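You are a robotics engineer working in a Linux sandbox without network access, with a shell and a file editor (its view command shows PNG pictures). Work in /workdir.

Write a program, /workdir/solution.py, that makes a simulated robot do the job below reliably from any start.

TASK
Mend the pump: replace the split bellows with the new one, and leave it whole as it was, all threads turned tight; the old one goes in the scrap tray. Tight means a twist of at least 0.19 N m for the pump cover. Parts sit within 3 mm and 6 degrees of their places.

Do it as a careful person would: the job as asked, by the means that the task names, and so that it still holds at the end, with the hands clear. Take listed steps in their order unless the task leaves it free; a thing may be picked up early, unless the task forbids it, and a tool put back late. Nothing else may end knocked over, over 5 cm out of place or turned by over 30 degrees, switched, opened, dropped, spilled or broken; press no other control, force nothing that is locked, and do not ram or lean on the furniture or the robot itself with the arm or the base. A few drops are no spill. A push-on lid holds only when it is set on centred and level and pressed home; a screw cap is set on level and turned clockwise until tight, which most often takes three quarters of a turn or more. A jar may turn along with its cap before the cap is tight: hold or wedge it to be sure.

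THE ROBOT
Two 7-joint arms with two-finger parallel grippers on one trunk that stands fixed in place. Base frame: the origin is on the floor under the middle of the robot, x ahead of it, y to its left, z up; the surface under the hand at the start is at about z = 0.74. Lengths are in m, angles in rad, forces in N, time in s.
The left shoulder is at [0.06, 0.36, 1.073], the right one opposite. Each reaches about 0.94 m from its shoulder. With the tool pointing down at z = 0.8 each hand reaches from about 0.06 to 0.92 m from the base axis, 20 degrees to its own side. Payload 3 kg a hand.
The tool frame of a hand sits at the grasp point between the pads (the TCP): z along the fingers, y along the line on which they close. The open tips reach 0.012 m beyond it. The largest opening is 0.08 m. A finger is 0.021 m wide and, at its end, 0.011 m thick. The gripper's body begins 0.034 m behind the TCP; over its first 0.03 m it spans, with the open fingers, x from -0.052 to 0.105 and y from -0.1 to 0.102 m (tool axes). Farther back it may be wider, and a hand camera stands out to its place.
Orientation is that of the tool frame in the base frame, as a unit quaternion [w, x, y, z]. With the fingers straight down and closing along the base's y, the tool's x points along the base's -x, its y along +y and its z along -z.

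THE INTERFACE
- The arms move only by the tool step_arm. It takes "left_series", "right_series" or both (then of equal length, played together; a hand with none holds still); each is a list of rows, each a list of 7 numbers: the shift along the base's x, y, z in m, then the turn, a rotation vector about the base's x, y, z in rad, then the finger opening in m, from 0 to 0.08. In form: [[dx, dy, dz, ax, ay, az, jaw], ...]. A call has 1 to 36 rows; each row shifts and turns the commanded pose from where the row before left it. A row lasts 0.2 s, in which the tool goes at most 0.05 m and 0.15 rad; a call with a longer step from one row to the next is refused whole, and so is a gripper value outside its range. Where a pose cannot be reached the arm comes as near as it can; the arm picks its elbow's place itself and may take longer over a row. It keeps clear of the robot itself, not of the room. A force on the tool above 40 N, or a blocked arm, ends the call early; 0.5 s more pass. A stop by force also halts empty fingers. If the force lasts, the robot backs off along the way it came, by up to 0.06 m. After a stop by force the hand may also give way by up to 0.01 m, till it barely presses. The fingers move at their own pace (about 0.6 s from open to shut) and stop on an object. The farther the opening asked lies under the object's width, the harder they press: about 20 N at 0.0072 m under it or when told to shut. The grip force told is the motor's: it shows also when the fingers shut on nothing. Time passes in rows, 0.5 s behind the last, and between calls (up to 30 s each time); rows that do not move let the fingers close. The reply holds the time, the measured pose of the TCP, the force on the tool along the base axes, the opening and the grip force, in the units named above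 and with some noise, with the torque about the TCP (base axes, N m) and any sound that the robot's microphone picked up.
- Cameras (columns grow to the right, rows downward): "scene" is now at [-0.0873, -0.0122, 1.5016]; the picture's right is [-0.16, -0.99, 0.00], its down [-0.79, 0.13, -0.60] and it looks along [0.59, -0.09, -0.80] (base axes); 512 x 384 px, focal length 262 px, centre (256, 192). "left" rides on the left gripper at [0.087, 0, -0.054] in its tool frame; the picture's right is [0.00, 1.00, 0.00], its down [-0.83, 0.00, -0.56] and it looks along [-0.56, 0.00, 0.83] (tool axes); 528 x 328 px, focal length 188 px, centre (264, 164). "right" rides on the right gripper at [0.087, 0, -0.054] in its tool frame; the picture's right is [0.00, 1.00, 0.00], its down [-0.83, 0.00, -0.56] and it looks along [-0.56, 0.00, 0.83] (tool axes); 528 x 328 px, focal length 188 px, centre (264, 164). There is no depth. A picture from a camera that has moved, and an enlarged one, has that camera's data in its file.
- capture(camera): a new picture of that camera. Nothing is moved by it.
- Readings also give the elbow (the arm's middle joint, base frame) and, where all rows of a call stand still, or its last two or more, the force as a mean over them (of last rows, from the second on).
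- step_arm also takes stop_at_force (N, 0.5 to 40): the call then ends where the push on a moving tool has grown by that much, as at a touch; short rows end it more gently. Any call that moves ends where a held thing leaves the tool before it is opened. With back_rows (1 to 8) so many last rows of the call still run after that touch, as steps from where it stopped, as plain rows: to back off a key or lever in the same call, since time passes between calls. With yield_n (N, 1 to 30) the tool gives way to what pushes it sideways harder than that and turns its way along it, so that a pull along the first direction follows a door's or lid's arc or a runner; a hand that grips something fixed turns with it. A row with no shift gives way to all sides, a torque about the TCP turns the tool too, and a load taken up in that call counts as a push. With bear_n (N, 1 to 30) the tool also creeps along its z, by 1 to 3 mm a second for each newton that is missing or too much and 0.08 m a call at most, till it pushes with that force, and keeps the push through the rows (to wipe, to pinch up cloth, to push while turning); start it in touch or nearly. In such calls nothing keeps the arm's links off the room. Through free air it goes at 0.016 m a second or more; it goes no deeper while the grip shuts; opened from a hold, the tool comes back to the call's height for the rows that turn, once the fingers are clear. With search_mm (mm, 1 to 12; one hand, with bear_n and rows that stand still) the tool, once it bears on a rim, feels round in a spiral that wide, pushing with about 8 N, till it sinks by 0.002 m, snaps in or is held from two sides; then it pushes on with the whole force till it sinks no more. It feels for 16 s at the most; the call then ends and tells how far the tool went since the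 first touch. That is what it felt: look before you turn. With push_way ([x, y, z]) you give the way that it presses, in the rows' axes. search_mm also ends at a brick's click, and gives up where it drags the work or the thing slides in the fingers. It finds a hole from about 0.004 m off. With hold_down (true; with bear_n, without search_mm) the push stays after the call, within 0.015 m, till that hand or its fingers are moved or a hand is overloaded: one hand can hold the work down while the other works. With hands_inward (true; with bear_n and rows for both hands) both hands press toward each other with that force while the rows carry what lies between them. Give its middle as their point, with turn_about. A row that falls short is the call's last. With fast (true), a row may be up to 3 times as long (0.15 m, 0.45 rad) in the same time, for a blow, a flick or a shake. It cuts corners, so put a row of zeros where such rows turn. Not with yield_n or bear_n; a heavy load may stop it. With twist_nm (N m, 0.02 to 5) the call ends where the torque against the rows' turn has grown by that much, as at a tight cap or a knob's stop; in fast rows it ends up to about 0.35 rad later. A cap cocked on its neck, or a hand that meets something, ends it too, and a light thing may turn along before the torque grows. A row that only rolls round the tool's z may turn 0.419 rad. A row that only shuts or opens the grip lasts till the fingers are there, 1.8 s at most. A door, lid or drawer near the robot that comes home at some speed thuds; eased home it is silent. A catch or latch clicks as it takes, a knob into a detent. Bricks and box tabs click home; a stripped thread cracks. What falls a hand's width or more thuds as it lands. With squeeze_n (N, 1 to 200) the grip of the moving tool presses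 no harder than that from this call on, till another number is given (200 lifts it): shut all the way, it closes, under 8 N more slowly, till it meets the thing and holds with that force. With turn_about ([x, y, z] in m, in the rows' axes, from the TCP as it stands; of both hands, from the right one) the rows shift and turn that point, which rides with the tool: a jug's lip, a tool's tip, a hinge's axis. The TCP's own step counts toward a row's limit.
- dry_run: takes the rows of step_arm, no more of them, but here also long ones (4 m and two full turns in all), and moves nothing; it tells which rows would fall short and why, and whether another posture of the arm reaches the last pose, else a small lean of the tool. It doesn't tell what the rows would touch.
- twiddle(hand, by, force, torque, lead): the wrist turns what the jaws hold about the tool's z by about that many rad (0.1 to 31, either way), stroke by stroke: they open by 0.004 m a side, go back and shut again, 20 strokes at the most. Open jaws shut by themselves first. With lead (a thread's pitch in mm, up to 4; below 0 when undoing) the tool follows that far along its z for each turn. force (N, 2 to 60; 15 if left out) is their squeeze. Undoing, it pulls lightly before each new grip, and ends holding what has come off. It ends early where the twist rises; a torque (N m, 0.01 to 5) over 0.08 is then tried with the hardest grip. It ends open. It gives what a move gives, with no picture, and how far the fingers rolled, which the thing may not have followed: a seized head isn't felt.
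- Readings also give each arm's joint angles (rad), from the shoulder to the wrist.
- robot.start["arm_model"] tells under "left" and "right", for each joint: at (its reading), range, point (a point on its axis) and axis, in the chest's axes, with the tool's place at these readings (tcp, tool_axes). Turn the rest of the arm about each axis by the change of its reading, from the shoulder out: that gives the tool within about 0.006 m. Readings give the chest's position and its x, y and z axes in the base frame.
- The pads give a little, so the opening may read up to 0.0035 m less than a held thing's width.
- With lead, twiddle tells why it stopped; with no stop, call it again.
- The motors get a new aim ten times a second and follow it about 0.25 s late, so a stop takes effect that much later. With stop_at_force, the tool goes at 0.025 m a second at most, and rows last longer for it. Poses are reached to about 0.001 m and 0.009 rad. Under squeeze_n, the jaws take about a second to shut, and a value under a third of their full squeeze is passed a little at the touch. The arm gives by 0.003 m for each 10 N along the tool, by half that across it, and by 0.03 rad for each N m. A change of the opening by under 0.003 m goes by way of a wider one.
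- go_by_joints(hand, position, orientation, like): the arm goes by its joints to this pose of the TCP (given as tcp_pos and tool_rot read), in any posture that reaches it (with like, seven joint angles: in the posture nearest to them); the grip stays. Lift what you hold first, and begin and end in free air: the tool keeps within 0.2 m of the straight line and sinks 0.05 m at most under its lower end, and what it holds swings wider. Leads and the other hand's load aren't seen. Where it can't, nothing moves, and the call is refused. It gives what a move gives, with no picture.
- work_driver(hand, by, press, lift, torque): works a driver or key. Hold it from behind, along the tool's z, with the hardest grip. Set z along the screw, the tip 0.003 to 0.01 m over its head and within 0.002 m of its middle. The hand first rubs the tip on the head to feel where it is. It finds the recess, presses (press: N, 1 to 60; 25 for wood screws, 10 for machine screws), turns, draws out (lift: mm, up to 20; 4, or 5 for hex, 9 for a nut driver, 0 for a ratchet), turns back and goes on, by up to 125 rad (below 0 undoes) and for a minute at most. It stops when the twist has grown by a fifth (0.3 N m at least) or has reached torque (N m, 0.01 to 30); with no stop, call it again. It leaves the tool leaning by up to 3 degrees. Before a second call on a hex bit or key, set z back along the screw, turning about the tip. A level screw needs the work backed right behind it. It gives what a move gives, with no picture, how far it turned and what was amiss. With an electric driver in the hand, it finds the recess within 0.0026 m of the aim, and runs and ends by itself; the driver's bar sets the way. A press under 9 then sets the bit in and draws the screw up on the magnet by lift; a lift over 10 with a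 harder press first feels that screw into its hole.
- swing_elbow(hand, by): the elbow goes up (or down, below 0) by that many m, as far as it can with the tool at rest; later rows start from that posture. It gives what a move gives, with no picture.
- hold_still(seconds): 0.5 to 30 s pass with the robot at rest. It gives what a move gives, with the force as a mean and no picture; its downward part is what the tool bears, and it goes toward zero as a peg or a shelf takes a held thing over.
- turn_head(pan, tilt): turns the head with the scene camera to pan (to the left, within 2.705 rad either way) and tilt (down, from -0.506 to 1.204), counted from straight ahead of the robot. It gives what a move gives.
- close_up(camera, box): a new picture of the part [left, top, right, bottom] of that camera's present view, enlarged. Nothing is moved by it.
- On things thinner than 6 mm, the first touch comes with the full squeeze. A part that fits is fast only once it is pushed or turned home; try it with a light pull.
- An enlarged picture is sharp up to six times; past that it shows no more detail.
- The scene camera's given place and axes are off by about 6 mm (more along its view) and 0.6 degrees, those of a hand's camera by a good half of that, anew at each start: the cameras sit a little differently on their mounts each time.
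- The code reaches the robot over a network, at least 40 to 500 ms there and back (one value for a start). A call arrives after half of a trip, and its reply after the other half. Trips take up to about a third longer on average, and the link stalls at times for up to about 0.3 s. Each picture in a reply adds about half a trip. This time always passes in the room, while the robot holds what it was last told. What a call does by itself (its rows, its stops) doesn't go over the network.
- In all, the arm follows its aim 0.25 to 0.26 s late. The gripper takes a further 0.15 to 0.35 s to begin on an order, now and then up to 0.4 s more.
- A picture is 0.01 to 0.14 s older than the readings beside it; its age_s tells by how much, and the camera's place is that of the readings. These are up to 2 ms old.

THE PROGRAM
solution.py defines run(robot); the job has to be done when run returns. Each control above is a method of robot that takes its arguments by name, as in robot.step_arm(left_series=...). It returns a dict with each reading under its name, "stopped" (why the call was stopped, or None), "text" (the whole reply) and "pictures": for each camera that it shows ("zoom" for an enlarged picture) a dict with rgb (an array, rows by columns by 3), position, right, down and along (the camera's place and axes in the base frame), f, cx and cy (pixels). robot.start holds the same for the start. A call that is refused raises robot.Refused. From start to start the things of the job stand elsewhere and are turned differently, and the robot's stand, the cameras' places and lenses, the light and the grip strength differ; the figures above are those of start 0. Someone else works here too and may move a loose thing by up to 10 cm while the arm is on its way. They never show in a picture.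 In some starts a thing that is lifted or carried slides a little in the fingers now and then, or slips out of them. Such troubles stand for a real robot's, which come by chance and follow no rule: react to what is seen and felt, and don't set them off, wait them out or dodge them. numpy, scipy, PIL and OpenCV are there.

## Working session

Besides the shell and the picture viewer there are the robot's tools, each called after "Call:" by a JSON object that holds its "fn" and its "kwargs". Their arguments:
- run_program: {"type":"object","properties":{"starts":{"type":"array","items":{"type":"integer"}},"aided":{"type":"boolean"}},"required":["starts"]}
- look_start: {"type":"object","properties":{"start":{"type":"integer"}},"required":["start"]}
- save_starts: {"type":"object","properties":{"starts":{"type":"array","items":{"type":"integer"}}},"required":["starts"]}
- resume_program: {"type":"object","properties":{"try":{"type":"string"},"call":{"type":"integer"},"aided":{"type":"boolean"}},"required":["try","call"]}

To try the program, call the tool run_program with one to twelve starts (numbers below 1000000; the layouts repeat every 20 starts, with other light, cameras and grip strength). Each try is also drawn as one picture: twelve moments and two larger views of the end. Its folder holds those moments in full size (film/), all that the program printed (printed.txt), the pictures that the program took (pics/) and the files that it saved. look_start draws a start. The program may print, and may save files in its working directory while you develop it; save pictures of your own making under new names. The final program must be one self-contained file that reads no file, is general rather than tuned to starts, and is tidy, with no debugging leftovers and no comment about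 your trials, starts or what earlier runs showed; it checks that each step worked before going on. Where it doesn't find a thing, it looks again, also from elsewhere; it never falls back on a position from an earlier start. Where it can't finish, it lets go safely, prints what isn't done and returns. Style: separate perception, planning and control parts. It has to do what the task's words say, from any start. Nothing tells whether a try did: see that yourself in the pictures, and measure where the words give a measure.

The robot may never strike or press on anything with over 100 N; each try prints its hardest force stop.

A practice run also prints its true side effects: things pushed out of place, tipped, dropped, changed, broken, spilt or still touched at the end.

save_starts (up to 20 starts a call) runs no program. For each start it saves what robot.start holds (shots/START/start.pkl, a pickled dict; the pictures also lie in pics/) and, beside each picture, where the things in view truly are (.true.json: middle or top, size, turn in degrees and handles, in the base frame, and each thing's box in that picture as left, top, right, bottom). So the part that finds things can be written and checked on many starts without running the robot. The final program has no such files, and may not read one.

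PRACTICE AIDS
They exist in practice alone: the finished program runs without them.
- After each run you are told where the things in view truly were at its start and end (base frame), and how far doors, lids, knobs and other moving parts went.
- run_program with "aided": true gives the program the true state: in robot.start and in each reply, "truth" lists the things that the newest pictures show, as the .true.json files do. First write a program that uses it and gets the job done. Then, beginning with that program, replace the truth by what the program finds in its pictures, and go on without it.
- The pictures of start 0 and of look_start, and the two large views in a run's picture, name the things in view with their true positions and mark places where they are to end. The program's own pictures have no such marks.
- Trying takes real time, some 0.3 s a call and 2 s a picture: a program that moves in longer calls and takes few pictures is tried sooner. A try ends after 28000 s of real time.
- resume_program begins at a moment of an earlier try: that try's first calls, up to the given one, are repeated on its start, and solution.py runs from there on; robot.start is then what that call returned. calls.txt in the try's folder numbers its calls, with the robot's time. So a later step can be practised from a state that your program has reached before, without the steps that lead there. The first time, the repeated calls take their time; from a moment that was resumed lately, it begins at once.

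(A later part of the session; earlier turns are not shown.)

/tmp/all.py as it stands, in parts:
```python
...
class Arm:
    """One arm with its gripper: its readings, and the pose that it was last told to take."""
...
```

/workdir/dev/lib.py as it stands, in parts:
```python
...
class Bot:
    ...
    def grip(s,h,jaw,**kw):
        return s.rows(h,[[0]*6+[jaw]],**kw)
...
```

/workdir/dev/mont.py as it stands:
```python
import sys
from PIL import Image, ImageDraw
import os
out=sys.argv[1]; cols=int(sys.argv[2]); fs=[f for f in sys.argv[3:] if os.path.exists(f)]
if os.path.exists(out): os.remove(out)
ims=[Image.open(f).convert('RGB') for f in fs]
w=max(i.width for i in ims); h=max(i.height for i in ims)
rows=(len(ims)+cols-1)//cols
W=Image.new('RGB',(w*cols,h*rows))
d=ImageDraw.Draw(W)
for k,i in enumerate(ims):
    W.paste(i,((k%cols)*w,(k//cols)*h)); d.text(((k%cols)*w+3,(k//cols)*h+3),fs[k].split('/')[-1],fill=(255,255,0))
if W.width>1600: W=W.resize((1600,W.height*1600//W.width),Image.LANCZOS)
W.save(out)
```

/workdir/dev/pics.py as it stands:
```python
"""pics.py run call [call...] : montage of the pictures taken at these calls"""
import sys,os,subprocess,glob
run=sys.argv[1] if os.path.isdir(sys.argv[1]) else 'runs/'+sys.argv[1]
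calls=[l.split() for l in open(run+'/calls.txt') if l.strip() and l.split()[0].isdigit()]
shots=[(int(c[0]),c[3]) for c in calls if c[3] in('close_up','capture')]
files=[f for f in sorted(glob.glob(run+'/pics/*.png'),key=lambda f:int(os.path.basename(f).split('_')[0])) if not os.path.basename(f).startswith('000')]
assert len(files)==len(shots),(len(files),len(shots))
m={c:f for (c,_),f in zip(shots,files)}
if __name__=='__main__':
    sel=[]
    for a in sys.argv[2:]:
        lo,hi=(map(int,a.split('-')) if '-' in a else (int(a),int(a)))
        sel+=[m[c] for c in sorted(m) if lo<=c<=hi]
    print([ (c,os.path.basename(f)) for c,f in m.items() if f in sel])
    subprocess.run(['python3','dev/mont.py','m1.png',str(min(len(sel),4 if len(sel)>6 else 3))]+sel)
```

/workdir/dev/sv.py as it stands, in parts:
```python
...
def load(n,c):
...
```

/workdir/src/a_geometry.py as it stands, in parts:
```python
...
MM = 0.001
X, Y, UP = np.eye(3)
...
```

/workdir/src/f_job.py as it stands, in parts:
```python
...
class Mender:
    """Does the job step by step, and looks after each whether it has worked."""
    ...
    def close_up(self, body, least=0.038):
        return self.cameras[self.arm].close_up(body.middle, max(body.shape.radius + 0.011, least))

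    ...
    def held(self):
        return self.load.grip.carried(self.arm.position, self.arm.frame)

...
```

```bash
cd /workdir; head -c 29000 src/f_job.py
```

```text
# ======================================================================================================================
# The job
# ======================================================================================================================

STROKE = 3.0  # of the wrist on the cover
TIGHT = 0.3  # N m; the cover needs 0.19
BINDING = 1.0  # N m; the cover is not turned back harder
ATTEMPTS = 8


class Mender:
    """Does the job step by step, and looks after each whether it has worked."""

    def __init__(self, robot):
        self.robot = robot
        self.right, self.left = Arm(robot, 'right'), Arm(robot, 'left')
        self.cameras = {arm: HandCamera(robot, arm) for arm in (self.right, self.left)}
        self.scene = Camera(robot, 'scene')
        self.arm, self.bench = self.right, None
        self.load, self.last_seen = None, None  # what the working arm holds, and where that was last seen
        self.fallen = None  # a part that has fallen is taken up and set down, even if it lies where it belongs

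    def steps(self):
        """The steps in their order, each with its name."""
        steps = [('find the pump, the mat, the tray and the new bellows', partial(self.persist, self.survey)),
                 ('unscrew the cover', partial(self.persist, self.unscrew))]
        steps += [(f'take the {part.name} off', partial(self.take_off, part)) for part in STACK[:0:-1]]
        steps += [('put the split bellows in the scrap tray', self.scrap)]
        steps += [(f'put the {part.name} in', partial(self.put_in, part)) for part in STACK]
        return steps + [('screw the cover tight', partial(self.persist, self.tighten)),
                        ('see that the split bellows still lies in the tray', self.scrap)]

    def persist(self, attempt, remedy=None):
        """Repeats an attempt until it tells of success, with the remedy in between."""
        trouble = None
        for count in range(ATTEMPTS):
            try:
                if trouble:
                    self.recover()
                if count and remedy:
                    remedy()
                if attempt():
                    self.arm.misses.clear()
                    return
                trouble = None
            except Trouble as error:
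                trouble = error
                print(f'Once more: {trouble}.')
        raise Stuck(trouble or f'{ATTEMPTS} attempts were in vain')

    # ---- Getting to know the bench

    def survey(self):
        for arm in (self.left, self.right):
            arm.go_home()
        pump = self.spot_pump()
        mat, tray, bellows = (self.spot(name, shape, pump) for name, shape in
                              (('mat', MAT), ('scrap tray', TRAY), (NEW_BELLOWS.name, BELLOWS)))
        self.arm.travel(pump.top + 0.13 * UP, DOWN, pump.top[2] + 0.13)
        near = measure(self.cameras[self.arm].close_up(pump.top, 0.11), [pump], 0.04, [])
        if near.body is None:
            raise Trouble('the hand camera does not see the pump')
        exact = self.calibrate_on(Body(CLOSED_PUMP, at_height(near.body.foot, pump.foot[2])), [])
        self.scene.offset = self.scene.offset + (pump.foot - exact.foot) * [1, 1, 0]
        self.bench = Bench(exact, *(body.moved(exact.foot - pump.foot) for body in (mat, tray, bellows)))
        return True

    def spot_pump(self):
        poses = tiled([Body(CLOSED_PUMP, [0.6, 0, BENCH_HEIGHT + STAND.height])], 0.6, 0.1)
        for pan in (-0.1, -0.6, 0.4):
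            self.robot.turn_head(pan=pan, tilt=0.9)
            for guess in scan(self.scene.capture(), poses, 0.1, [], count=5, coarseness=1):
                if measure(self.scene.close_up(guess.top, 0.2), [guess], 0.02, []).support >= SEEN:
                    return guess
        raise Trouble('the pump is not to be seen')

    def spot(self, name, shape, pump):
        """Finds a thing on the bench near the pump with the scene camera."""
        poses = tiled(Body(shape, at_height(pump.foot, BENCH_HEIGHT)).spun(), 0.45, 0.15)
        for aside in (0.0, 0.2, -0.2, 0.35, -0.35):
            centre = pump.foot + aside * Y
            if aside:
                self.robot.turn_head(pan=float(np.arctan2(centre[1], centre[0])), tilt=0.9)
                self.scene.capture()
            view = self.scene.close_up(centre, 0.3 if aside else 0.36)
            fit = best_fit(view, scan(view, poses, 0.15, [pump], count=3, coarseness=2.2), [pump])
            if fit.body and best_fit(view, [fit.body], [pump], (X, Y, UP)).support >= SEEN:
                return fit.body
        raise Trouble(f'the {name} is not to be seen')

    def calibrate_on(self, body, others):
        """Looks at the body from five poses to learn the errors of the hand's camera; returns its true place."""
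        arm, camera = self.arm, self.cameras[self.arm]
        arm.jaw = 0.08
        arm.travel(body.top + 0.13 * UP, DOWN, body.top[2] + 0.08)
        yaw, lean = arm.first_yaw(STROKE), rotation(-0.5 * np.sign(arm.shoulder[1]) * X)
        poses = [(0.13, DOWN), (0.08, lean @ DOWN)]
        poses += [(height, rotation(UP * (yaw + turn)) @ DOWN) for height, turn in ((0.04, 0), (0.07, 1.5), (0.06, 3))]
        views = []
        for height, frame in poses:
            arm.move(body.top - frame[:, 2] * height, frame)
            views.append(camera.close_up(body.top - 0.01 * UP, 0.075))
        arm.roll(-heading(arm.aim_frame))
        exact = camera.learn(views, body, others)
        if not camera.calibrated:
            raise Trouble(f'the {arm.side} camera could not be calibrated')
        return exact

    # ---- Looking

    def arm_for(self, *places):
        """The arm that reaches all these places, or else the one nearer to the first."""
        for arm in (self.right, self.left):
            if arm.reaches(*places):
                return arm
        return min((self.right, self.left), key=lambda arm: flat_distance(places[0], arm.shoulder))

    def use(self, arm):
        """Changes hands."""
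        if arm is not self.arm:
            self.arm.go_home()
            self.arm = arm
        if not self.cameras[arm].calibrated and arm.reaches(self.bench.housing.foot):
            self.calibrate_on(self.bench.housing, list(self.bench.parts.values()))

    def hover(self, body, shift=0 * UP):
        """Brings the empty hand over the body, or as near as it reaches."""
        arm, height = self.arm, max(body.highest + 0.06, self.bench.travel_height()) + shift[2]
        way = (body.middle + shift - arm.shoulder) * [1, 1, 0]
        nearest = arm.shoulder + unit(way) * np.clip(np.linalg.norm(way), 0.33, REACH)
        arm.travel(at_height(nearest, height), DOWN, height)

    def in_view(self, *but):
        """The things that may hide something from the hand's camera."""
        return self.bench.bodies(*but) + ([self.held()] if self.load else [])

    def close_up(self, body, least=0.038):
        return self.cameras[self.arm].close_up(body.middle, max(body.shape.radius + 0.011, least))

    def find(self, part):
        """Looks for the part where it is thought to be, then all around; returns it as it is now."""
        bench, believed, others = self.bench, self.bench.parts[part], self.in_view(part)
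        self.hover(believed)
        view = self.close_up(believed)
        fit = measure(view, believed.spun(), 0.012, others)
        if fit.support < SEEN + 0.1 and bench.in_pump(believed):
            fit = best(fit, measure(view, bench.seat(part).spun(), 0.012, others))
        body = fit.body if fit.support >= SEEN and not overlaps(fit.body, others) else self.search(part)
        bench.parts[part] = body.flipped() if part is SPRING and body.tilt > np.pi / 2 else body
        if bench.in_pump(body):
            self.note_shifts(part)
        return bench.parts[part]

    def note_shifts(self, part):
        """The housing has play between its pegs, and the bellows in the housing."""
        bench = self.bench
        view, others = self.close_up(bench.housing.moved(0.025 * UP)), self.in_view(bench.housing)
        fit = best_fit(view, scan(view, [bench.housing], 4 * MM, others), others, turns=())
        if fit.support >= SEEN:
            bench.housing = fit.body
        if part is PLATE and bench.in_pump(bench.parts[NEW_BELLOWS]):
            fit = measure(view, [bench.parts[NEW_BELLOWS]], 4 * MM, self.in_view(NEW_BELLOWS))
            if fit.support >= SEEN:
                bench.parts[NEW_BELLOWS] = fit.body

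    def search(self, part):
        """Looks over the bench and into the pump until the part is seen beyond doubt; else takes the likeliest."""
        likeliest = Fit(None, part.shape.faintest + 0.05)
        for area in self.bench.search_areas(part):
            with suppress(OutOfReach):
                for fit in self.candidates(part, *area):
                    if fit.support >= SURE:
                        return fit.body
                    likeliest = best(fit, likeliest)
        if likeliest.body is None:
            raise Stuck(f'the {part.name} is not to be found')
        self.use(self.arm_for(likeliest.body.middle))
        self.hover(likeliest.body)
        return likeliest.body

    def candidates(self, part, place, heights, tilts):
        """What looks like the part in one area, each measured from two more sides."""
        area, others = Body(HOUSING, at_height(place, np.mean(heights) - HOUSING.height / 2)), self.in_view(part)
        self.use(self.arm_for(place))
        self.hover(area, 0.07 * UP)
        view = self.close_up(area, TILE + part.shape.radius + 0.01)
        poses = [pose for z in heights for pose in tumbled(part.shape, at_height(place, z), tilts)]
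        for guess in sightings(part, view, poses, TILE, others)[:2]:
            views = []
            for shift in np.array([[-0.015, -0.025, 0.02], [0.015, 0.025, 0.02]]):
                self.hover(guess, shift)
                views.append(self.close_up(guess, part.shape.radius + 0.025))
            fit = measure_twice(views, guess, others)
            if could_be(part, views[0], fit.body, others):
                yield fit

    def find_tray(self):
        bench, hand = self.bench, self.cameras[self.arm]
        for camera, half in ((hand, 0.02), (self.scene, 0.15), (hand, 0.15)):
            view, others = camera.close_up(bench.tray.middle, half + 0.1), self.in_view(bench.tray)
            poses = [bench.tray] if half < 0.05 else tiled(bench.tray.spun(), half, 0.05)
            fit = best_fit(view, scan(view, poses, min(half, 0.05), others, coarseness=3), others)
            if fit.support >= SEEN:
                bench.tray = fit.body
                return
        raise Trouble('the scrap tray is not to be found')

    def sight(self, part, body):
        """The part, which should be right before the fingers as this body."""
        poses = Body(part.near, body.foot, body.frame).spun()
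        fit = measure(self.close_up(body, 0.024), poses, 5 * MM, self.in_view(part))
        if fit.support < part.near.faintest:
            raise Trouble(f'the {part.name} is not before the fingers')
        return fit.body

    def check_load(self):
        """Measures how the part lies in the fingers now; returns whether it could be made out."""
        if self.arm.opening < self.load.hold.width / 2:
            raise Trouble(f'the {self.load.part.name} is no longer in the hand')
        fit = measure_held(self.close_up(self.held(), 0.024), self.held(), self.arm.frame)
        if fit.support < self.load.part.near.faintest:
            return False
        self.note_load(self.load, fit.body)
        return True

    def note_load(self, load, body):
        self.load, self.last_seen = squared(load, body.relative(self.arm.position, self.arm.frame)), body

    def held(self):
        return self.load.grip.carried(self.arm.position, self.arm.frame)

    # ---- Handling

    def choose(self, options):
        """The best plan that the arm can follow, if there is one."""
        arm, refused = self.arm, []
        for plan in ranked(self.bench, options, arm.yaw_range()):
            position, frame, _ = plan
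            plain = arm.reaches(position) and np.allclose(frame, DOWN, atol=0.1)
            if arm.misses_at(position, frame) > plain or any(np.allclose(frame, other, atol=0.05) for other in refused):
                continue
            if plain or arm.can_take(position, frame):
                return plan
            refused.append(frame)
        return None

    def pick(self, part):
        """Takes hold of the part, which has just been found, and lifts it."""
        arm, plan = self.arm, self.choose(pick_options(part, self.bench.parts[part]))
        if plan is None:
            arm.misses.clear()
            raise Trouble(f'the {arm.side} hand cannot get at the {part.name}')
        try:
            self.grasp(*plan)
        except Trouble:
            arm.misses.append((plan.position, plan.frame))
            raise
        self.lift(plan.frame)

    def grasp(self, planned, frame, load):
        """Closes the fingers on the part, with a look from above it and another from between the fingers."""
        arm, part = self.arm, load.part
        body, way = load.grip.carried(planned, frame), frame[:, 2] * standoff(load)
        arm.jaw = load.hold.opening
        arm.travel(planned - way, frame, arm.aim[2])
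        seen = self.sight(part, body)
        position = planned + (seen.middle - body.middle) * [1, 1, 0]
        arm.settle(position - way, 1.5 * MM)
        touched = arm.feel(position - arm.position, 6, 0.005 if is_usual(load) else 0.002)
        if touched and np.linalg.norm(position - arm.position) > 3 * MM:
            raise Trouble(f'the fingers touched something on the way to the {part.name}')
        seen = self.sight(part, seen)
        arm.settle(planned + np.maximum(seen.middle - body.middle, [-1, -1, 0]), 0.7 * MM)
        arm.close(part.squeeze)
        self.note_load(load, seen)
        del self.bench.parts[part]
        if abs(arm.opening - load.hold.width) > 3.5 * MM or (part is COVER and not arm.comes_free()):
            self.let_go()
            raise Trouble(f'the {part.name} could not be taken up')

    def lift(self, frame):
        """Raises the load until it clears everything on the bench, also as the tool turns to this frame."""
        for _ in range(3):
            height = self.bench.carry_height(self.load, self.arm.aim_frame, frame)
            if height - self.arm.aim[2] < 3 * MM:
                break
            self.arm.rise(height, step=0.015)
            self.check_load()

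    def carry(self, place):
        """Brings the load over the place; returns whether its pose in the fingers is known."""
        self.lift(DOWN)
        height = self.bench.carry_height(self.load, self.arm.aim_frame, DOWN)
        self.arm.move(at_height(place - DOWN @ self.load.grip.foot, height), DOWN, 0.03)
        return self.check_load()

    def lower(self, place, entry, mouth=None):
        """Lowers the load, by way of the mouth of its guide if it has one; returns how far over the place it stops."""
        arm, plan = self.arm, self.choose(put_options(self.load, place, upright=mouth is not None))
        if plan is None:
            return np.inf
        position, frame, (part, _, grip) = plan
        foot, above = position + frame @ grip.foot, position[2] + entry + 3 * MM
        arm.rise(self.bench.carry_height(self.load, arm.aim_frame, frame) - 3 * MM)
        arm.move(at_height(position, max(arm.aim[2], above)), frame, 0.03)
        touched = arm.aim[2] > above + 2 * MM and arm.feel((above - arm.position[2]) * UP, 3, 0.005)
        legs = (foot if mouth is None else mouth, entry + 3 * MM, entry / 2), (foot, entry / 2, -5 * MM)
        for over, start, end in legs:
            if not touched:
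                arm.settle(at_height(over, foot[2] + start) - arm.frame @ grip.foot)
                touched = arm.feel((end - start) * UP, 3, 0.002)
        if not touched:
            raise Trouble(f'there is nothing under the {part.name} where it should stand')
        return self.held().foot[2] - foot[2]

    def let_go(self):
        load, body = self.load, self.held()
        self.arm.open(load.hold.opening)
        self.bench.parts[load.part], self.load = Body(load.part.shape, body.foot, body.frame).settled(), None
        self.arm.back_off(standoff(load))

    def park(self, arms):
        """Puts the load on a free place that these arms reach: upright, as far as the grip allows."""
        part = self.load.part
        for place in self.bench.free_places(part, arms, roomy=not is_usual(self.load))[:ATTEMPTS]:
            self.carry(place)
            standing = Body(part.shape, place)
            view = self.cameras[self.arm].close_up(place, part.shape.radius + 0.03)
            if looks_empty(view, standing, self.in_view()) and self.lower(place, 8 * MM) < 6 * MM:
                self.let_go()
                return
        raise Trouble(f'there is no free place for the {part.name}')

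    def recover(self):
        """After trouble: notes a load that has fallen, parks one that is still held, and backs the hand off."""
        arm = self.arm
        arm.play()
        if not self.load:
            arm.back_off(0.035)
        elif arm.opening > self.load.hold.width / 2:
            self.park([arm])
        else:
            part = self.fallen = self.load.part
            self.load = None
            self.bench.parts[part] = Body(part.shape, at_height(self.last_seen.middle, self.bench.housing.highest))
            arm.open(part.holds[0].opening)
        arm.rise(self.bench.travel_height() if self.bench else BENCH_HEIGHT + 0.2)

    def transfer(self, part, destination, deliver, is_done):
        """One attempt to move a part, unless it is where it belongs; returns whether it is seen to be there."""
        self.use(self.arm_for(self.bench.parts[part].middle, destination))
        body = self.find(part)
        if is_done() and part is not self.fallen:
            return True
        if self.arm is not self.arm_for(body.middle, destination):
            return False
        self.fallen = None
        self.pick(part)
        if self.arm.reaches(destination):
            deliver()
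        else:
            self.park([self.left, self.right])
        self.find(part)
        return is_done()

    # ---- The steps

    def take_off(self, part):
        def loosen():
            if self.bench.on_thread(self.find(COVER)):
                self.unscrew()

        self.persist(partial(self.transfer, part, self.bench.homes[part], lambda: self.park([self.arm]),
                             partial(self.bench.is_parked, part)), loosen if part is COVER else None)

    def scrap(self):
        bench = self.bench

        def deliver():
            for _ in range(3):
                place = bench.tray.foot
                self.carry(place)
                self.find_tray()
                if flat_distance(place, bench.tray.foot) < 0.03:
                    break
            if self.lower(bench.tray.at(TRAY.floor), 8 * MM) > 6 * MM:
                raise Trouble('the split bellows did not go down into the tray')
            self.let_go()

        def is_done():
            if flat_distance(bench.parts[OLD_BELLOWS].middle, bench.tray.foot) > 0.15:
                return False
            self.find_tray()
            return bench.in_tray(bench.parts[OLD_BELLOWS])

        self.persist(lambda: self.transfer(OLD_BELLOWS, bench.tray.foot, deliver, is_done))

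    def put_in(self, part):
        bench = self.bench

        def deliver():
            if not is_usual(self.load):
                self.park([self.arm])
                return
            mouth = (bench.parts[GUIDES[part]] if part in GUIDES else bench.housing).top
            if not self.carry(mouth):
                raise Trouble(f'it is not clear how the {part.name} lies in the fingers')
            if self.lower(bench.seat(part).foot, part.entry, mouth) > part.entry - 4 * MM:
                raise Trouble(f'the {part.name} did not go in')
            self.let_go()

        def start_over():
            """Stands the part on the bench, and sees that the one under it has not been disturbed."""
            self.take_off(part)
            self.put_in(STACK[STACK.index(part) - 1])

        self.persist(partial(self.transfer, part, bench.housing.foot, deliver, partial(bench.is_seated, part)),
                     None if part is NEW_BELLOWS else start_over)

    def stroke(self, turn, **options):
        """Takes the cover by its collar and turns it along its thread; returns the turn made and why it stopped."""
        arm, cover, hold = self.arm, self.bench.parts[COVER], COVER.holds[0]
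        arm.move(cover.at(COVER.grip))
        arm.settle(cover.at(COVER.grip), 0.7 * MM)
        arm.close(40)
        if abs(arm.opening - hold.width) > 3.5 * MM:
            arm.open(hold.opening)
            raise Trouble('the fingers did not close on the collar of the cover')
        before = arm.frame
        stopped = arm.play(UP * PITCH * turn / (2 * np.pi), UP * turn, **options)
        made, loose = rotation_vector(arm.frame @ before.T)[2], self.bench.seat(COVER).foot[2]
        height = np.clip(cover.foot[2] + PITCH * made / (2 * np.pi), loose - THREAD, loose)
        self.bench.parts[COVER] = Body(cover.shape, at_height(cover.foot, height))
        arm.open(hold.opening)
        arm.move(arm.aim + 3 * MM * UP)
        return made, stopped

    def reach_for_cover(self, turn):
        """Brings the open fingers beside the cover's collar, with the wrist so far on from where its range begins."""
        arm, cover = self.arm, self.find(COVER)
        if not self.bench.on_thread(cover):
            raise Trouble('the cover is not on the housing')
        arm.jaw = COVER.holds[0].opening
        yaw = arm.first_yaw(STROKE)
        arm.move(cover.top + 0.02 * UP)
        arm.roll(yaw + turn)
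        if arm.feel(cover.at(COVER.grip + 3 * MM) - arm.aim, 6, 0.005):
            raise Trouble('the fingers touched something on the way to the cover')

    def leave_cover(self):
        """Takes the hand off the cover, and looks how that sits now."""
        self.arm.move(self.arm.aim + 0.02 * UP)
        self.arm.roll(-heading(self.arm.aim_frame))
        self.find(COVER)

    def unscrew(self):
        """Turns the cover back. One that sits in the thread's mouth would bind, so it is first turned on a little."""
        caught = self.bench.thread_depth() < 1.5 * MM
        self.reach_for_cover(1.0 if caught else 0.0)
        if caught:
            self.stroke(-1.0, turn_step=0.1, twist_nm=TIGHT)
        for _ in range(3):
            made, stopped = self.stroke(STROKE, turn_step=0.25, twist_nm=BINDING)
            if stopped:
                break
            self.arm.roll(-made)
        self.leave_cover()
        return not stopped and self.bench.thread_depth() < 1.5 * MM

    def tighten(self):
        """Screws the cover down until the twist rises twice in a row; it must then sit level at the thread's end."""
        self.reach_for_cover(STROKE)
        rose = tight = False
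        for _ in range(6):
            made, stopped = self.stroke(-STROKE, turn_step=0.1, twist_nm=TIGHT)
            rose, rose_before = 'torque grew' in (stopped or ''), rose
            if tight := rose and rose_before and abs(made) < 0.4:
                break
            self.arm.roll(-made)
        self.leave_cover()
        if self.bench.thread_depth() > THREAD - 1.5 * MM and self.bench.parts[COVER].tilt < 0.04:
            return tight
        self.persist(self.unscrew)
        self.take_off(COVER)
        self.put_in(BUTTON)
        self.put_in(COVER)
        return False

    def withdraw(self):
        """Puts down what is held, as well as may be, and takes the hand away."""
        try:
            self.recover()
        except (Trouble, self.robot.Refused) as trouble:
            print(f'The hand could not be cleared as planned: {trouble}.')
            if self.load:
                self.arm.play(UP * (BENCH_HEIGHT - self.arm.aim[2]), step=0.003, stop_at_force=3)
                self.arm.open(self.load.hold.opening)
        self.arm.play(UP * max(BENCH_HEIGHT + 0.2 - self.arm.aim[2], 0))
        self.arm.play(self.arm.rest - self.arm.aim, rotation_vector(DOWN @ self.arm.aim_frame.T))


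def run(robot):
    mender = Mender(robot)
    steps = mender.steps()
    undone = [name for name, _ in steps]
    try:
        for name, step in steps:
            step()
            undone.remove(name)
        print('The pump is mended.')
    except (Stuck, robot.Refused) as reason:
        print(f'Gave up: {reason}. Not done: {"; ".join(undone)}.')
    mender.withdraw()
```

```bash
cd /workdir; cat runs/043_start28/printed.txt | head -40; sed -n '225,320p' runs/043_start28/calls.txt | cut -c1-200
```

```text
Once more: the right arm was stopped: stopped in row 4 (right hand): the held thing left the tool; the commanded pose is now the measured one.
Once more: the vent valve did not go in.
Once more: the vent valve did not go in.
Once more: the vent valve did not go in.
Once more: the vent valve did not go in.
Once more: the vent valve did not go in.
Once more: the vent valve did not go in.
Once more: the vent valve did not go in.
Once more: the vent valve did not go in.
Gave up: the vent valve did not go in. Not done: put the vent valve in; put the valve spring in; put the pump button in; put the pump cover in; screw the cover tight; see that the split bellows still lies in the tray.
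225 369.6 s step_arm
226 370.7 s step_arm
227 372.4 s step_arm
228 374.0 s step_arm
229 375.3 s step_arm
230 376.6 s step_arm
231 377.9 s step_arm
232 378.1 s close_up
233 380.4 s close_up
234 383.3 s step_arm
235 383.5 s close_up
236 385.5 s step_arm
237 385.7 s close_up
238 387.7 s step_arm
239 387.9 s close_up
240 389.9 s step_arm
241 392.0 s step_arm
242 392.2 s close_up
243 395.7 s step_arm
244 395.9 s close_up
245 397.6 s step_arm
246 399.1 s step_arm
247 400.2 s step_arm
248 402.1 s step_arm
249 403.1 s step_arm
250 404.2 s step_arm
251 406.2 s step_arm
252 407.5 s step_arm
253 408.7 s step_arm
254 410.0 s step_arm
255 410.2 s close_up
256 412.0 s close_up
257 415.4 s step_arm
258 415.6 s close_up
259 418.0 s step_arm
260 418.2 s close_up
261 420.8 s step_arm
262 421.0 s close_up
263 423.2 s step_arm
264 425.4 s step_arm
265 427.5 s step_arm
266 427.7 s close_up
267 430.5 s step_arm
268 430.7 s close_up
269 432.4 s step_arm
270 433.9 s step_arm
271 434.9 s step_arm
272 436.0 s step_arm
273 437.1 s step_arm
274 438.8 s step_arm
275 439.6 s step_arm
276 441.0 s step_arm
277 441.2 s close_up
278 444.0 s step_arm
279 444.2 s close_up
280 444.9 s close_up
281 448.8 s step_arm
282 449.9 s step_arm
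283 451.0 s step_arm
284 452.1 s step_arm
285 453.6 s step_arm
286 455.1 s step_arm
287 456.4 s step_arm
288 457.9 s step_arm
289 459.1 s step_arm
290 460.2 s step_arm
291 460.4 s close_up
292 463.4 s step_arm
293 463.6 s close_up
294 465.5 s close_up
295 468.8 s step_arm
296 468.9 s close_up
297 471.4 s step_arm
298 471.6 s close_up
299 474.4 s step_arm
300 474.5 s close_up
301 476.6 s step_arm
302 477.7 s step_arm
303 480.0 s step_arm
304 482.1 s step_arm
305 482.3 s close_up
306 485.1 s step_arm
307 485.3 s close_up
308 486.8 s step_arm
309 488.3 s step_arm
310 489.3 s step_arm
311 490.4 s step_arm
312 491.5 s step_arm
313 493.2 s step_arm
314 494.1 s step_arm
315 495.4 s step_arm
316 495.6 s close_up
317 498.4 s step_arm
318 498.6 s close_up
319 499.3 s close_up
320 503.4 s step_arm
```

```bash
cd /workdir; python3 dev/pics.py 043_start28 255-285
```

```text
[(255, '294_zoom.png'), (256, '295_zoom.png'), (258, '298_zoom.png'), (260, '300_zoom.png'), (262, '302_zoom.png'), (266, '306_zoom.png'), (268, '308_zoom.png'), (277, '318_zoom.png'), (279, '320_zoom.png'), (280, '321_zoom.png')]
```

View /workdir/m1.png

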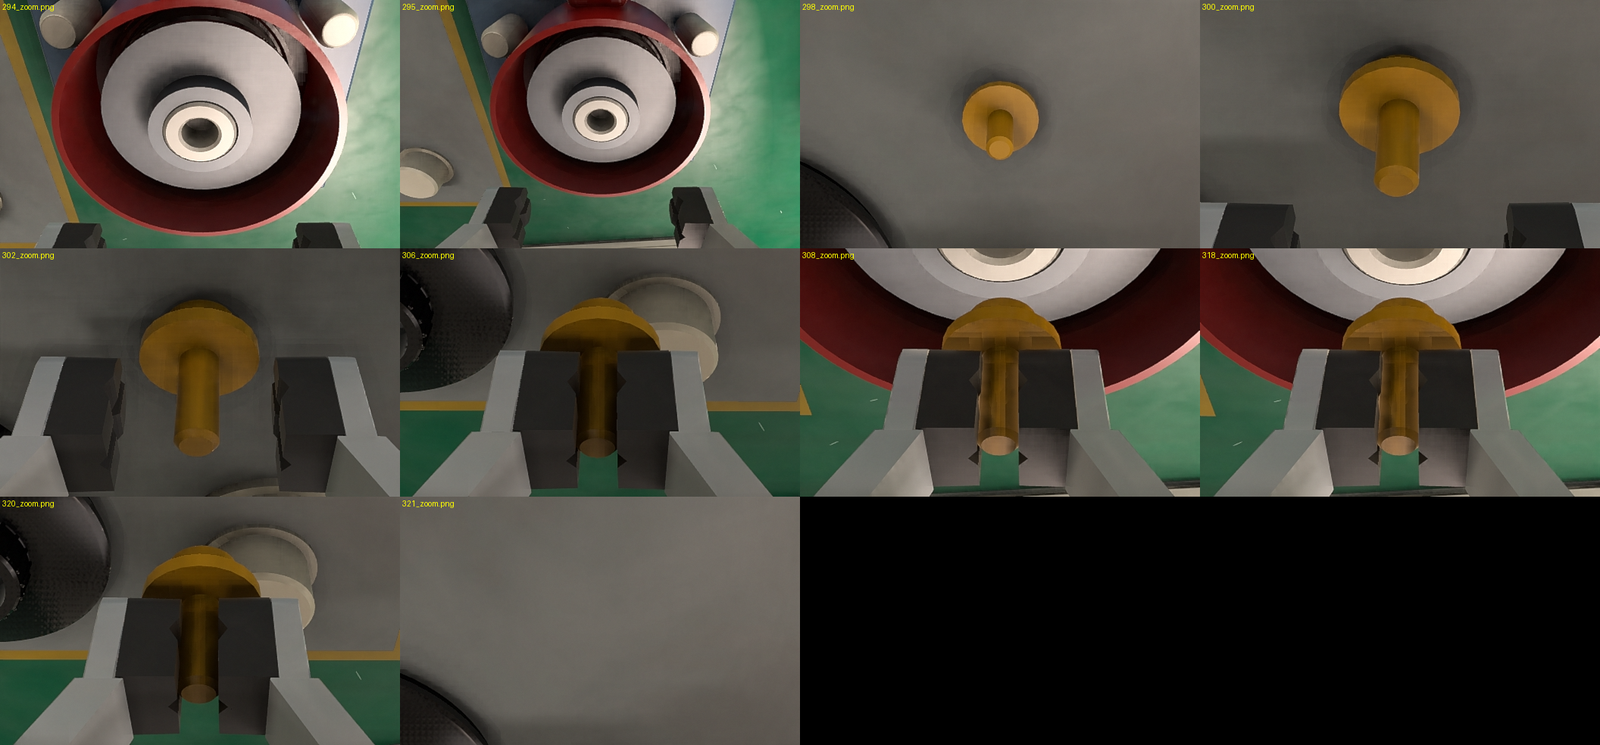

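```bash
cd /workdir; cat dev/tail.py; cat dev/build.sh; cat runs/043_start26/printed.txt | cut -c1-200 | head -5; ls runs/043_start28 | head
```

```text
# DEV LOGGING
import time as _time, functools as _ft, pickle as _pk
_log = open('log.txt', 'w'); _S = {'n': 0, 'clock': 0, 'truth': None, 'views': 0}
def _p(*a):
    __import__('builtins').print('[%d %.0f]' % (_S['n'], _S['clock']), *a, file=_log, flush=True)
def _b(b):
    if b is None: return None
    return '(%.4f %.4f %.4f tilt %.1f)' % (*b.foot, np.degrees(b.tilt))
class _Rec:
    def __init__(s, r): s._r = r; s.start = r.start; s.Refused = r.Refused
    def __getattr__(s, k):
        f = getattr(s._r, k)
        def g(**kw):
            o = f(**kw); _S['n'] += 1; _S['clock'] = o.get('clock', _S['clock'])
            if o.get('truth'): _S['truth'] = o['truth']
            if k == 'close_up' and kw['camera'] != 'scene' and _S.get('m'):
                a = getattr(_S['m'], kw['camera']); c = _S['m'].cameras[a]; z = o['pictures']['zoom']
                d = (z['position'] - c.offset - a.position - a.frame @ CAMERA_PLACE) * 1000
                if np.abs(d).max() > 0.4: _p('      arm moved on', np.round(d, 1))
            if k == 'dry_run': _p('DRY', o['text'][:200].replace('\n', ' | '))
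            if k == 'step_arm':
                h = 'left' if 'left_series' in kw else 'right'
                extra = [l for l in o['text'].split('\n') if not l.startswith(('left_', 'right_', 'clock', 'chest', 'head pan', 'left joints allow', 'right joints allow', 'stops so far'))]
                F = np.linalg.norm(o[h + '_force'])
                if extra or F > 6: _p('   step', o[h + '_tcp_pos'], 'F', o[h + '_force'], 'T', o[h + '_wrist_torque'], 'op', o[h + '_opening'], ' | '.join(extra)[:260])
            return o
        return g
def _wrap(name, fmt):
    f = globals()[name]
    def g(*a, **k):
        t = _time.process_time(); r = f(*a, **k); _p('  ', name, fmt(r, *a), '%.1fs' % (_time.process_time() - t)); return r
    globals()[name] = g
_wrap('measure', lambda r, v, poses, *a: '%s sup %.2f d %s' % (_b(r.body), r.support, r.body and np.round((r.body.middle - poses[0].middle) * 1000, 1)))
_wrap('measure_held', lambda r, v, e, f: '%s sup %.2f slide %s' % (_b(r.body), r.support, r.body and np.round((r.body.middle - e.middle) * 1000, 1)))
_wrap('looks_empty', lambda r, v, b, o: '%s %s' % (r, _b(b)))
_wrap('calibrate', lambda r, v, *a: '%s sup %.2f mount %s' % (_b(r.body), r.support, np.round(v[0].mount * 1000, 1)))
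_pr = print
def print(*a, **k):
    _pr(*a, **k)
    if not k: _p('PRINT', *a)
def _wrapm(name, after=None):
    f = getattr(Mender, name)
    def g(self, *a, **k):
        _S['m'] = self; _p(name.upper(), *[x.name for x in a if isinstance(x, Part)], self.arm.side)
        try: r = f(self, *a, **k)
        except Trouble as t:
            _p('  TROUBLE in', name, t); raise
        if after: _p('   ->', name, after(self, r, *a))
        return r
    setattr(Mender, name, g)
def _truth(part):
    for t in _S['truth'] or []:
        if t['name'] == part.name and 'centre' in t: return 'truth', t['centre'], t['tilt']
for _n in ('take_off', 'put_in', 'scrap', 'recover', 'park'): _wrapm(_n)
_wrapm('search', lambda s, r, part: (np.round(r.middle, 4).tolist(), 'tilt %.0f' % np.degrees(r.tilt), _truth(part)))
_wrapm('find', lambda s, r, part: (np.round(r.middle, 4).tolist(), 'tilt %.0f' % np.degrees(r.tilt), _truth(part)))
_wrapm('pick', lambda s, r, part: ('op', s.arm.opening, 'hold', part.holds.index(s.load.hold), 'grip', _b(s.load.grip), 'rot', np.round(rotation_vector(s.arm.frame @ DOWN.T), 2).tolist()))
_wrapm('lower', lambda s, r, place, *e: ('gap %.1f' % (r * 1000), 'off', np.round((s.held().foot - place)[:2] * 1000, 1).tolist(), 'tilt %.0f' % np.degrees(s.held().tilt), 'rot', np.round(rotation_vector(s.arm.frame @ DOWN.T), 2).tolist()))
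_wrapm('stroke', lambda s, r, *a: (round(r[0], 2), r[1]))
_wrapm('tighten', lambda s, r: r); _wrapm('unscrew', lambda s, r: r)
_wrapm('find_tray', lambda s, r: _b(s.bench.tray))
_wrapm('survey', lambda s, r: [_b(b) for b in (s.bench.housing, s.bench.mat, s.bench.tray, s.bench.parts[NEW_BELLOWS])])
_wrap('sightings', lambda r, p, v, poses, *a: '%d poses at %s: %s' % (len(poses), np.round(poses[0].middle, 2), [_b(b) for b in r[:3]]))
_wrap('measure_twice', lambda r, *a: '%s sup %.2f colour %s' % (_b(r.body), r.support, r.body and np.round(colour_of(a[0][0], r.body, a[2]), 2)))
_sg = sightings
def sightings(part, view, poses, half, others):
    _pk.dump((part.name, view.rgb, view.f, view.centre, view.eye, view.axes, [(b.shape.opening, b.foot, b.frame) for b in view.foreground], [(p.name, b.foot, b.frame) for p, b in _S['m'].bench.parts.items()], _S['m'].bench.housing.foot, [(p.foot, p.frame) for p in poses], _truth(part)), open('sight_%d.pkl' % _S['n'], 'wb'))
    return _sg(part, view, poses, half, others)
_cu = Mender.close_up
def _close_up(s, *a): _S['view'] = _cu(s, *a); return _S['view']
Mender.close_up = _close_up
_find = Mender.find
def _f2(s, part):
    r = _find(s, part); _p('    colour', part.name, colour_of(_S['view'], r, s.in_view(part)).tolist(), 'housing', _b(s.bench.housing)); return r
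Mender.find = _f2
_run = run
def run(robot):
    _run(_Rec(robot)); _p('END')
#!/bin/bash
cd /workdir
cat src/a_geometry.py src/b_parts.py src/c_vision.py src/d_planning.py src/e_control.py src/f_job.py > solution.py
if [ "$1" != "final" ]; then cat dev/tail.py >> solution.py; fi
python3 -m py_compile solution.py && wc -l solution.py
Once more: the left arm was stopped: stopped in row 7 (left hand): the held thing left the tool; the commanded pose is now the measured one.
Once more: the vent valve did not go in.
Once more: the vent valve did not go in.
Once more: the vent valve did not go in.
Once more: the vent valve did not go in.
calls.txt
film
film.png
pics
printed.txt
solution.py
```

```bash
cd /workdir; cat dev/buildx.sh; cat > dev/x_stop.py <<'EOF'

# DEV: stop after the second refusal, and log all steps in lower
_low = Mender.lower
def _low2(s, place, entry, mouth=None):
    _p('   LOWER place', np.round(place, 4), 'mouth', None if mouth is None else np.round(mouth, 4), 'grip', _b(s.load.grip), np.round(s.load.grip.axis, 3))
    _S['v'] = mouth is not None
    r = _low(s, place, entry, mouth)
    _S['v'] = False
    if mouth is not None and r > entry - 4 * MM:
        _S['no'] = _S.get('no', 0) + 1
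        s.cameras[s.arm].close_up(s.held().middle, 0.04)
        _p('   TRUTH', [(t['name'], t.get('centre'), t.get('tilt')) for t in _S['truth'] or []])
        if _S['no'] >= 2: raise SystemExit
    return r
Mender.lower = _low2
_play = Arm.play
def _play2(s, shift=0 * UP, *a, **k):
    r = _play(s, shift, *a, **k)
    if _S.get('v'): _p('      play', np.round(shift * 1000, 1), '->', s.position, 'aim', np.round(s.aim, 4), 'foot', _b(_S['m'].held()))
    return r
Arm.play = _play2
EOF
dev/buildx.sh x_stop
```

```text
#!/bin/bash
cd /workdir; dev/build.sh >/dev/null && cat dev/$1.py >> solution.py && python3 -m py_compile solution.py && wc -l solution.py
1760 solution.py
```

Call:
{"fn": "run_program", "kwargs": {"starts": [28,26], "aided": true}}

```text
start 28: the program ran to its end; ended at 672 s after 413 calls; force stops 0; side effects: none; picture: runs/044_start28/film.png
truly, at the start (base frame, m): new bellows middle [0.622, 0.04, 0.763], turned 38.0 degrees; pump button middle [0.48, -0.12, 0.818], turned -90.0 degrees; pump cover middle [0.48, -0.12, 0.814], turned -90.0 degrees; scrap tray top [0.437, 0.109, 0.744], turned -72.0 degrees; pump lid housing middle [0.47, -0.12, 0.779], turned -90.0 degrees; scrap tray middle [0.437, 0.109, 0.755], turned -72.0 degrees; leaflet middle [0.824, -0.194, 0.873], turned -84.0 degrees; spare stopper middle [0.45, -0.65, 0.755], turned 90.0 degrees
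truly, at the end (base frame, m): new bellows middle [0.479, -0.122, 0.778], turned 36.0 degrees; pump button middle [0.479, -0.121, 0.818], turned -84.0 degrees; pump cover middle [0.479, -0.12, 0.814], turned -20.0 degrees; split bellows middle [0.438, 0.109, 0.767], turned -89.0 degrees; scrap tray top [0.437, 0.109, 0.744], turned -72.0 degrees; spare stopper middle [0.45, -0.65, 0.755], turned 90.0 degrees; cream spares box left inner wall middle [0.457, -0.772, 0.741], turned to 0.0 degrees (shut 90.0, open 0.0); cream spares box left wall top middle [0.457, -0.804, 0.741], turned to 0.0 degrees (shut 90.0, open 0.0)
truly, parts that move: cream spares box left inner wall turns from 90 (shut) to 0 (open) degrees: 0 at the start, 0 to 0 on the way, 0 at the end; cream spares box left wall top turns from 90 (shut) to 0 (open) degrees: 0 at the start, 0 to 0 on the way, 0 at the end; cream spares box left back ear turns from 90 (shut) to 0 (open) degrees: 0 at the start, 0 to 0 on the way, 0 at the end; cream spares box left outer wall turns from 90 (shut) to 0 (open) degrees: -0 at the start, -0 to -0 on the way, -0 at the end; cream spares box left lid wing turns from 90 (shut) to 0 (open) degrees: 0 at the start, 0 to 0 on the way, 0 at the end; cream spares box left front ear turns from 90 (shut) to 0 (open) degrees: -0 at the start, -0 to -0 on the way, -0 at the end
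Once more: the pressure plate is not before the fingers.
The pump is mended.

start 26: the program ran to its end; ended at 874 s after 510 calls; force stops 0; side effects: none; picture: runs/044_start26/film.png
truly, at the start (base frame, m): new bellows middle [0.68, 0.187, 0.763], turned 58.0 degrees; pump button middle [0.53, -0.07, 0.818], turned -90.0 degrees; pump cover middle [0.53, -0.07, 0.814], turned -90.0 degrees; scrap tray top [0.462, 0.201, 0.744], turned -102.0 degrees; pump lid housing middle [0.52, -0.07, 0.779], turned -90.0 degrees; scrap tray middle [0.462, 0.201, 0.755], turned -102.0 degrees; leaflet middle [0.894, 0.025, 0.873], turned -86.0 degrees
truly, at the end (base frame, m): new bellows middle [0.531, -0.07, 0.778], turned 61.0 degrees; pump button middle [0.531, -0.07, 0.818], turned -88.0 degrees; pump cover middle [0.531, -0.069, 0.814], turned -25.0 degrees; split bellows middle [0.463, 0.201, 0.767], turned -89.0 degrees; scrap tray top [0.462, 0.201, 0.744], turned -102.0 degrees; spare stopper middle [0.5, -0.6, 0.755], turned 90.0 degrees; cream spares box left inner wall middle [0.507, -0.722, 0.741], turned to 0.0 degrees (shut 90.0, open 0.0); cream spares box left wall top middle [0.507, -0.754, 0.741], turned to 0.0 degrees (shut 90.0, open 0.0); scrap tray middle [0.462, 0.201, 0.755], turned -102.0 degrees; cream spares box left front ear middle [0.424, -0.797, 0.741], turned to -0.0 degrees (shut 90.0, open 0.0); cream spares box left outer wall middle [0.507, -0.787, 0.741], turned to -0.0 degrees (shut 90.0, open 0.0)
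truly, parts that move: cream spares box left inner wall turns from 90 (shut) to 0 (open) degrees: 0 at the start, 0 to 0 on the way, 0 at the end; cream spares box left front ear turns from 90 (shut) to 0 (open) degrees: -0 at the start, -0 to -0 on the way, -0 at the end; cream spares box left outer wall turns from 90 (shut) to 0 (open) degrees: -0 at the start, -0 to -0 on the way, -0 at the end; cream spares box left back ear turns from 90 (shut) to 0 (open) degrees: 0 at the start, 0 to 0 on the way, 0 at the end; cream spares box left lid wing turns from 90 (shut) to 0 (open) degrees: 0 at the start, 0 to 0 on the way, 0 at the end; cream spares box left wall top turns from 90 (shut) to 0 (open) degrees: 0 at the start, 0 to 0 on the way, 0 at the end
Once more: the right arm was stopped: stopped in row 7 (right hand): the held thing left the tool; the commanded pose is now the measured one.
Once more: the vent valve is not before the fingers.
The pump is mended.
```

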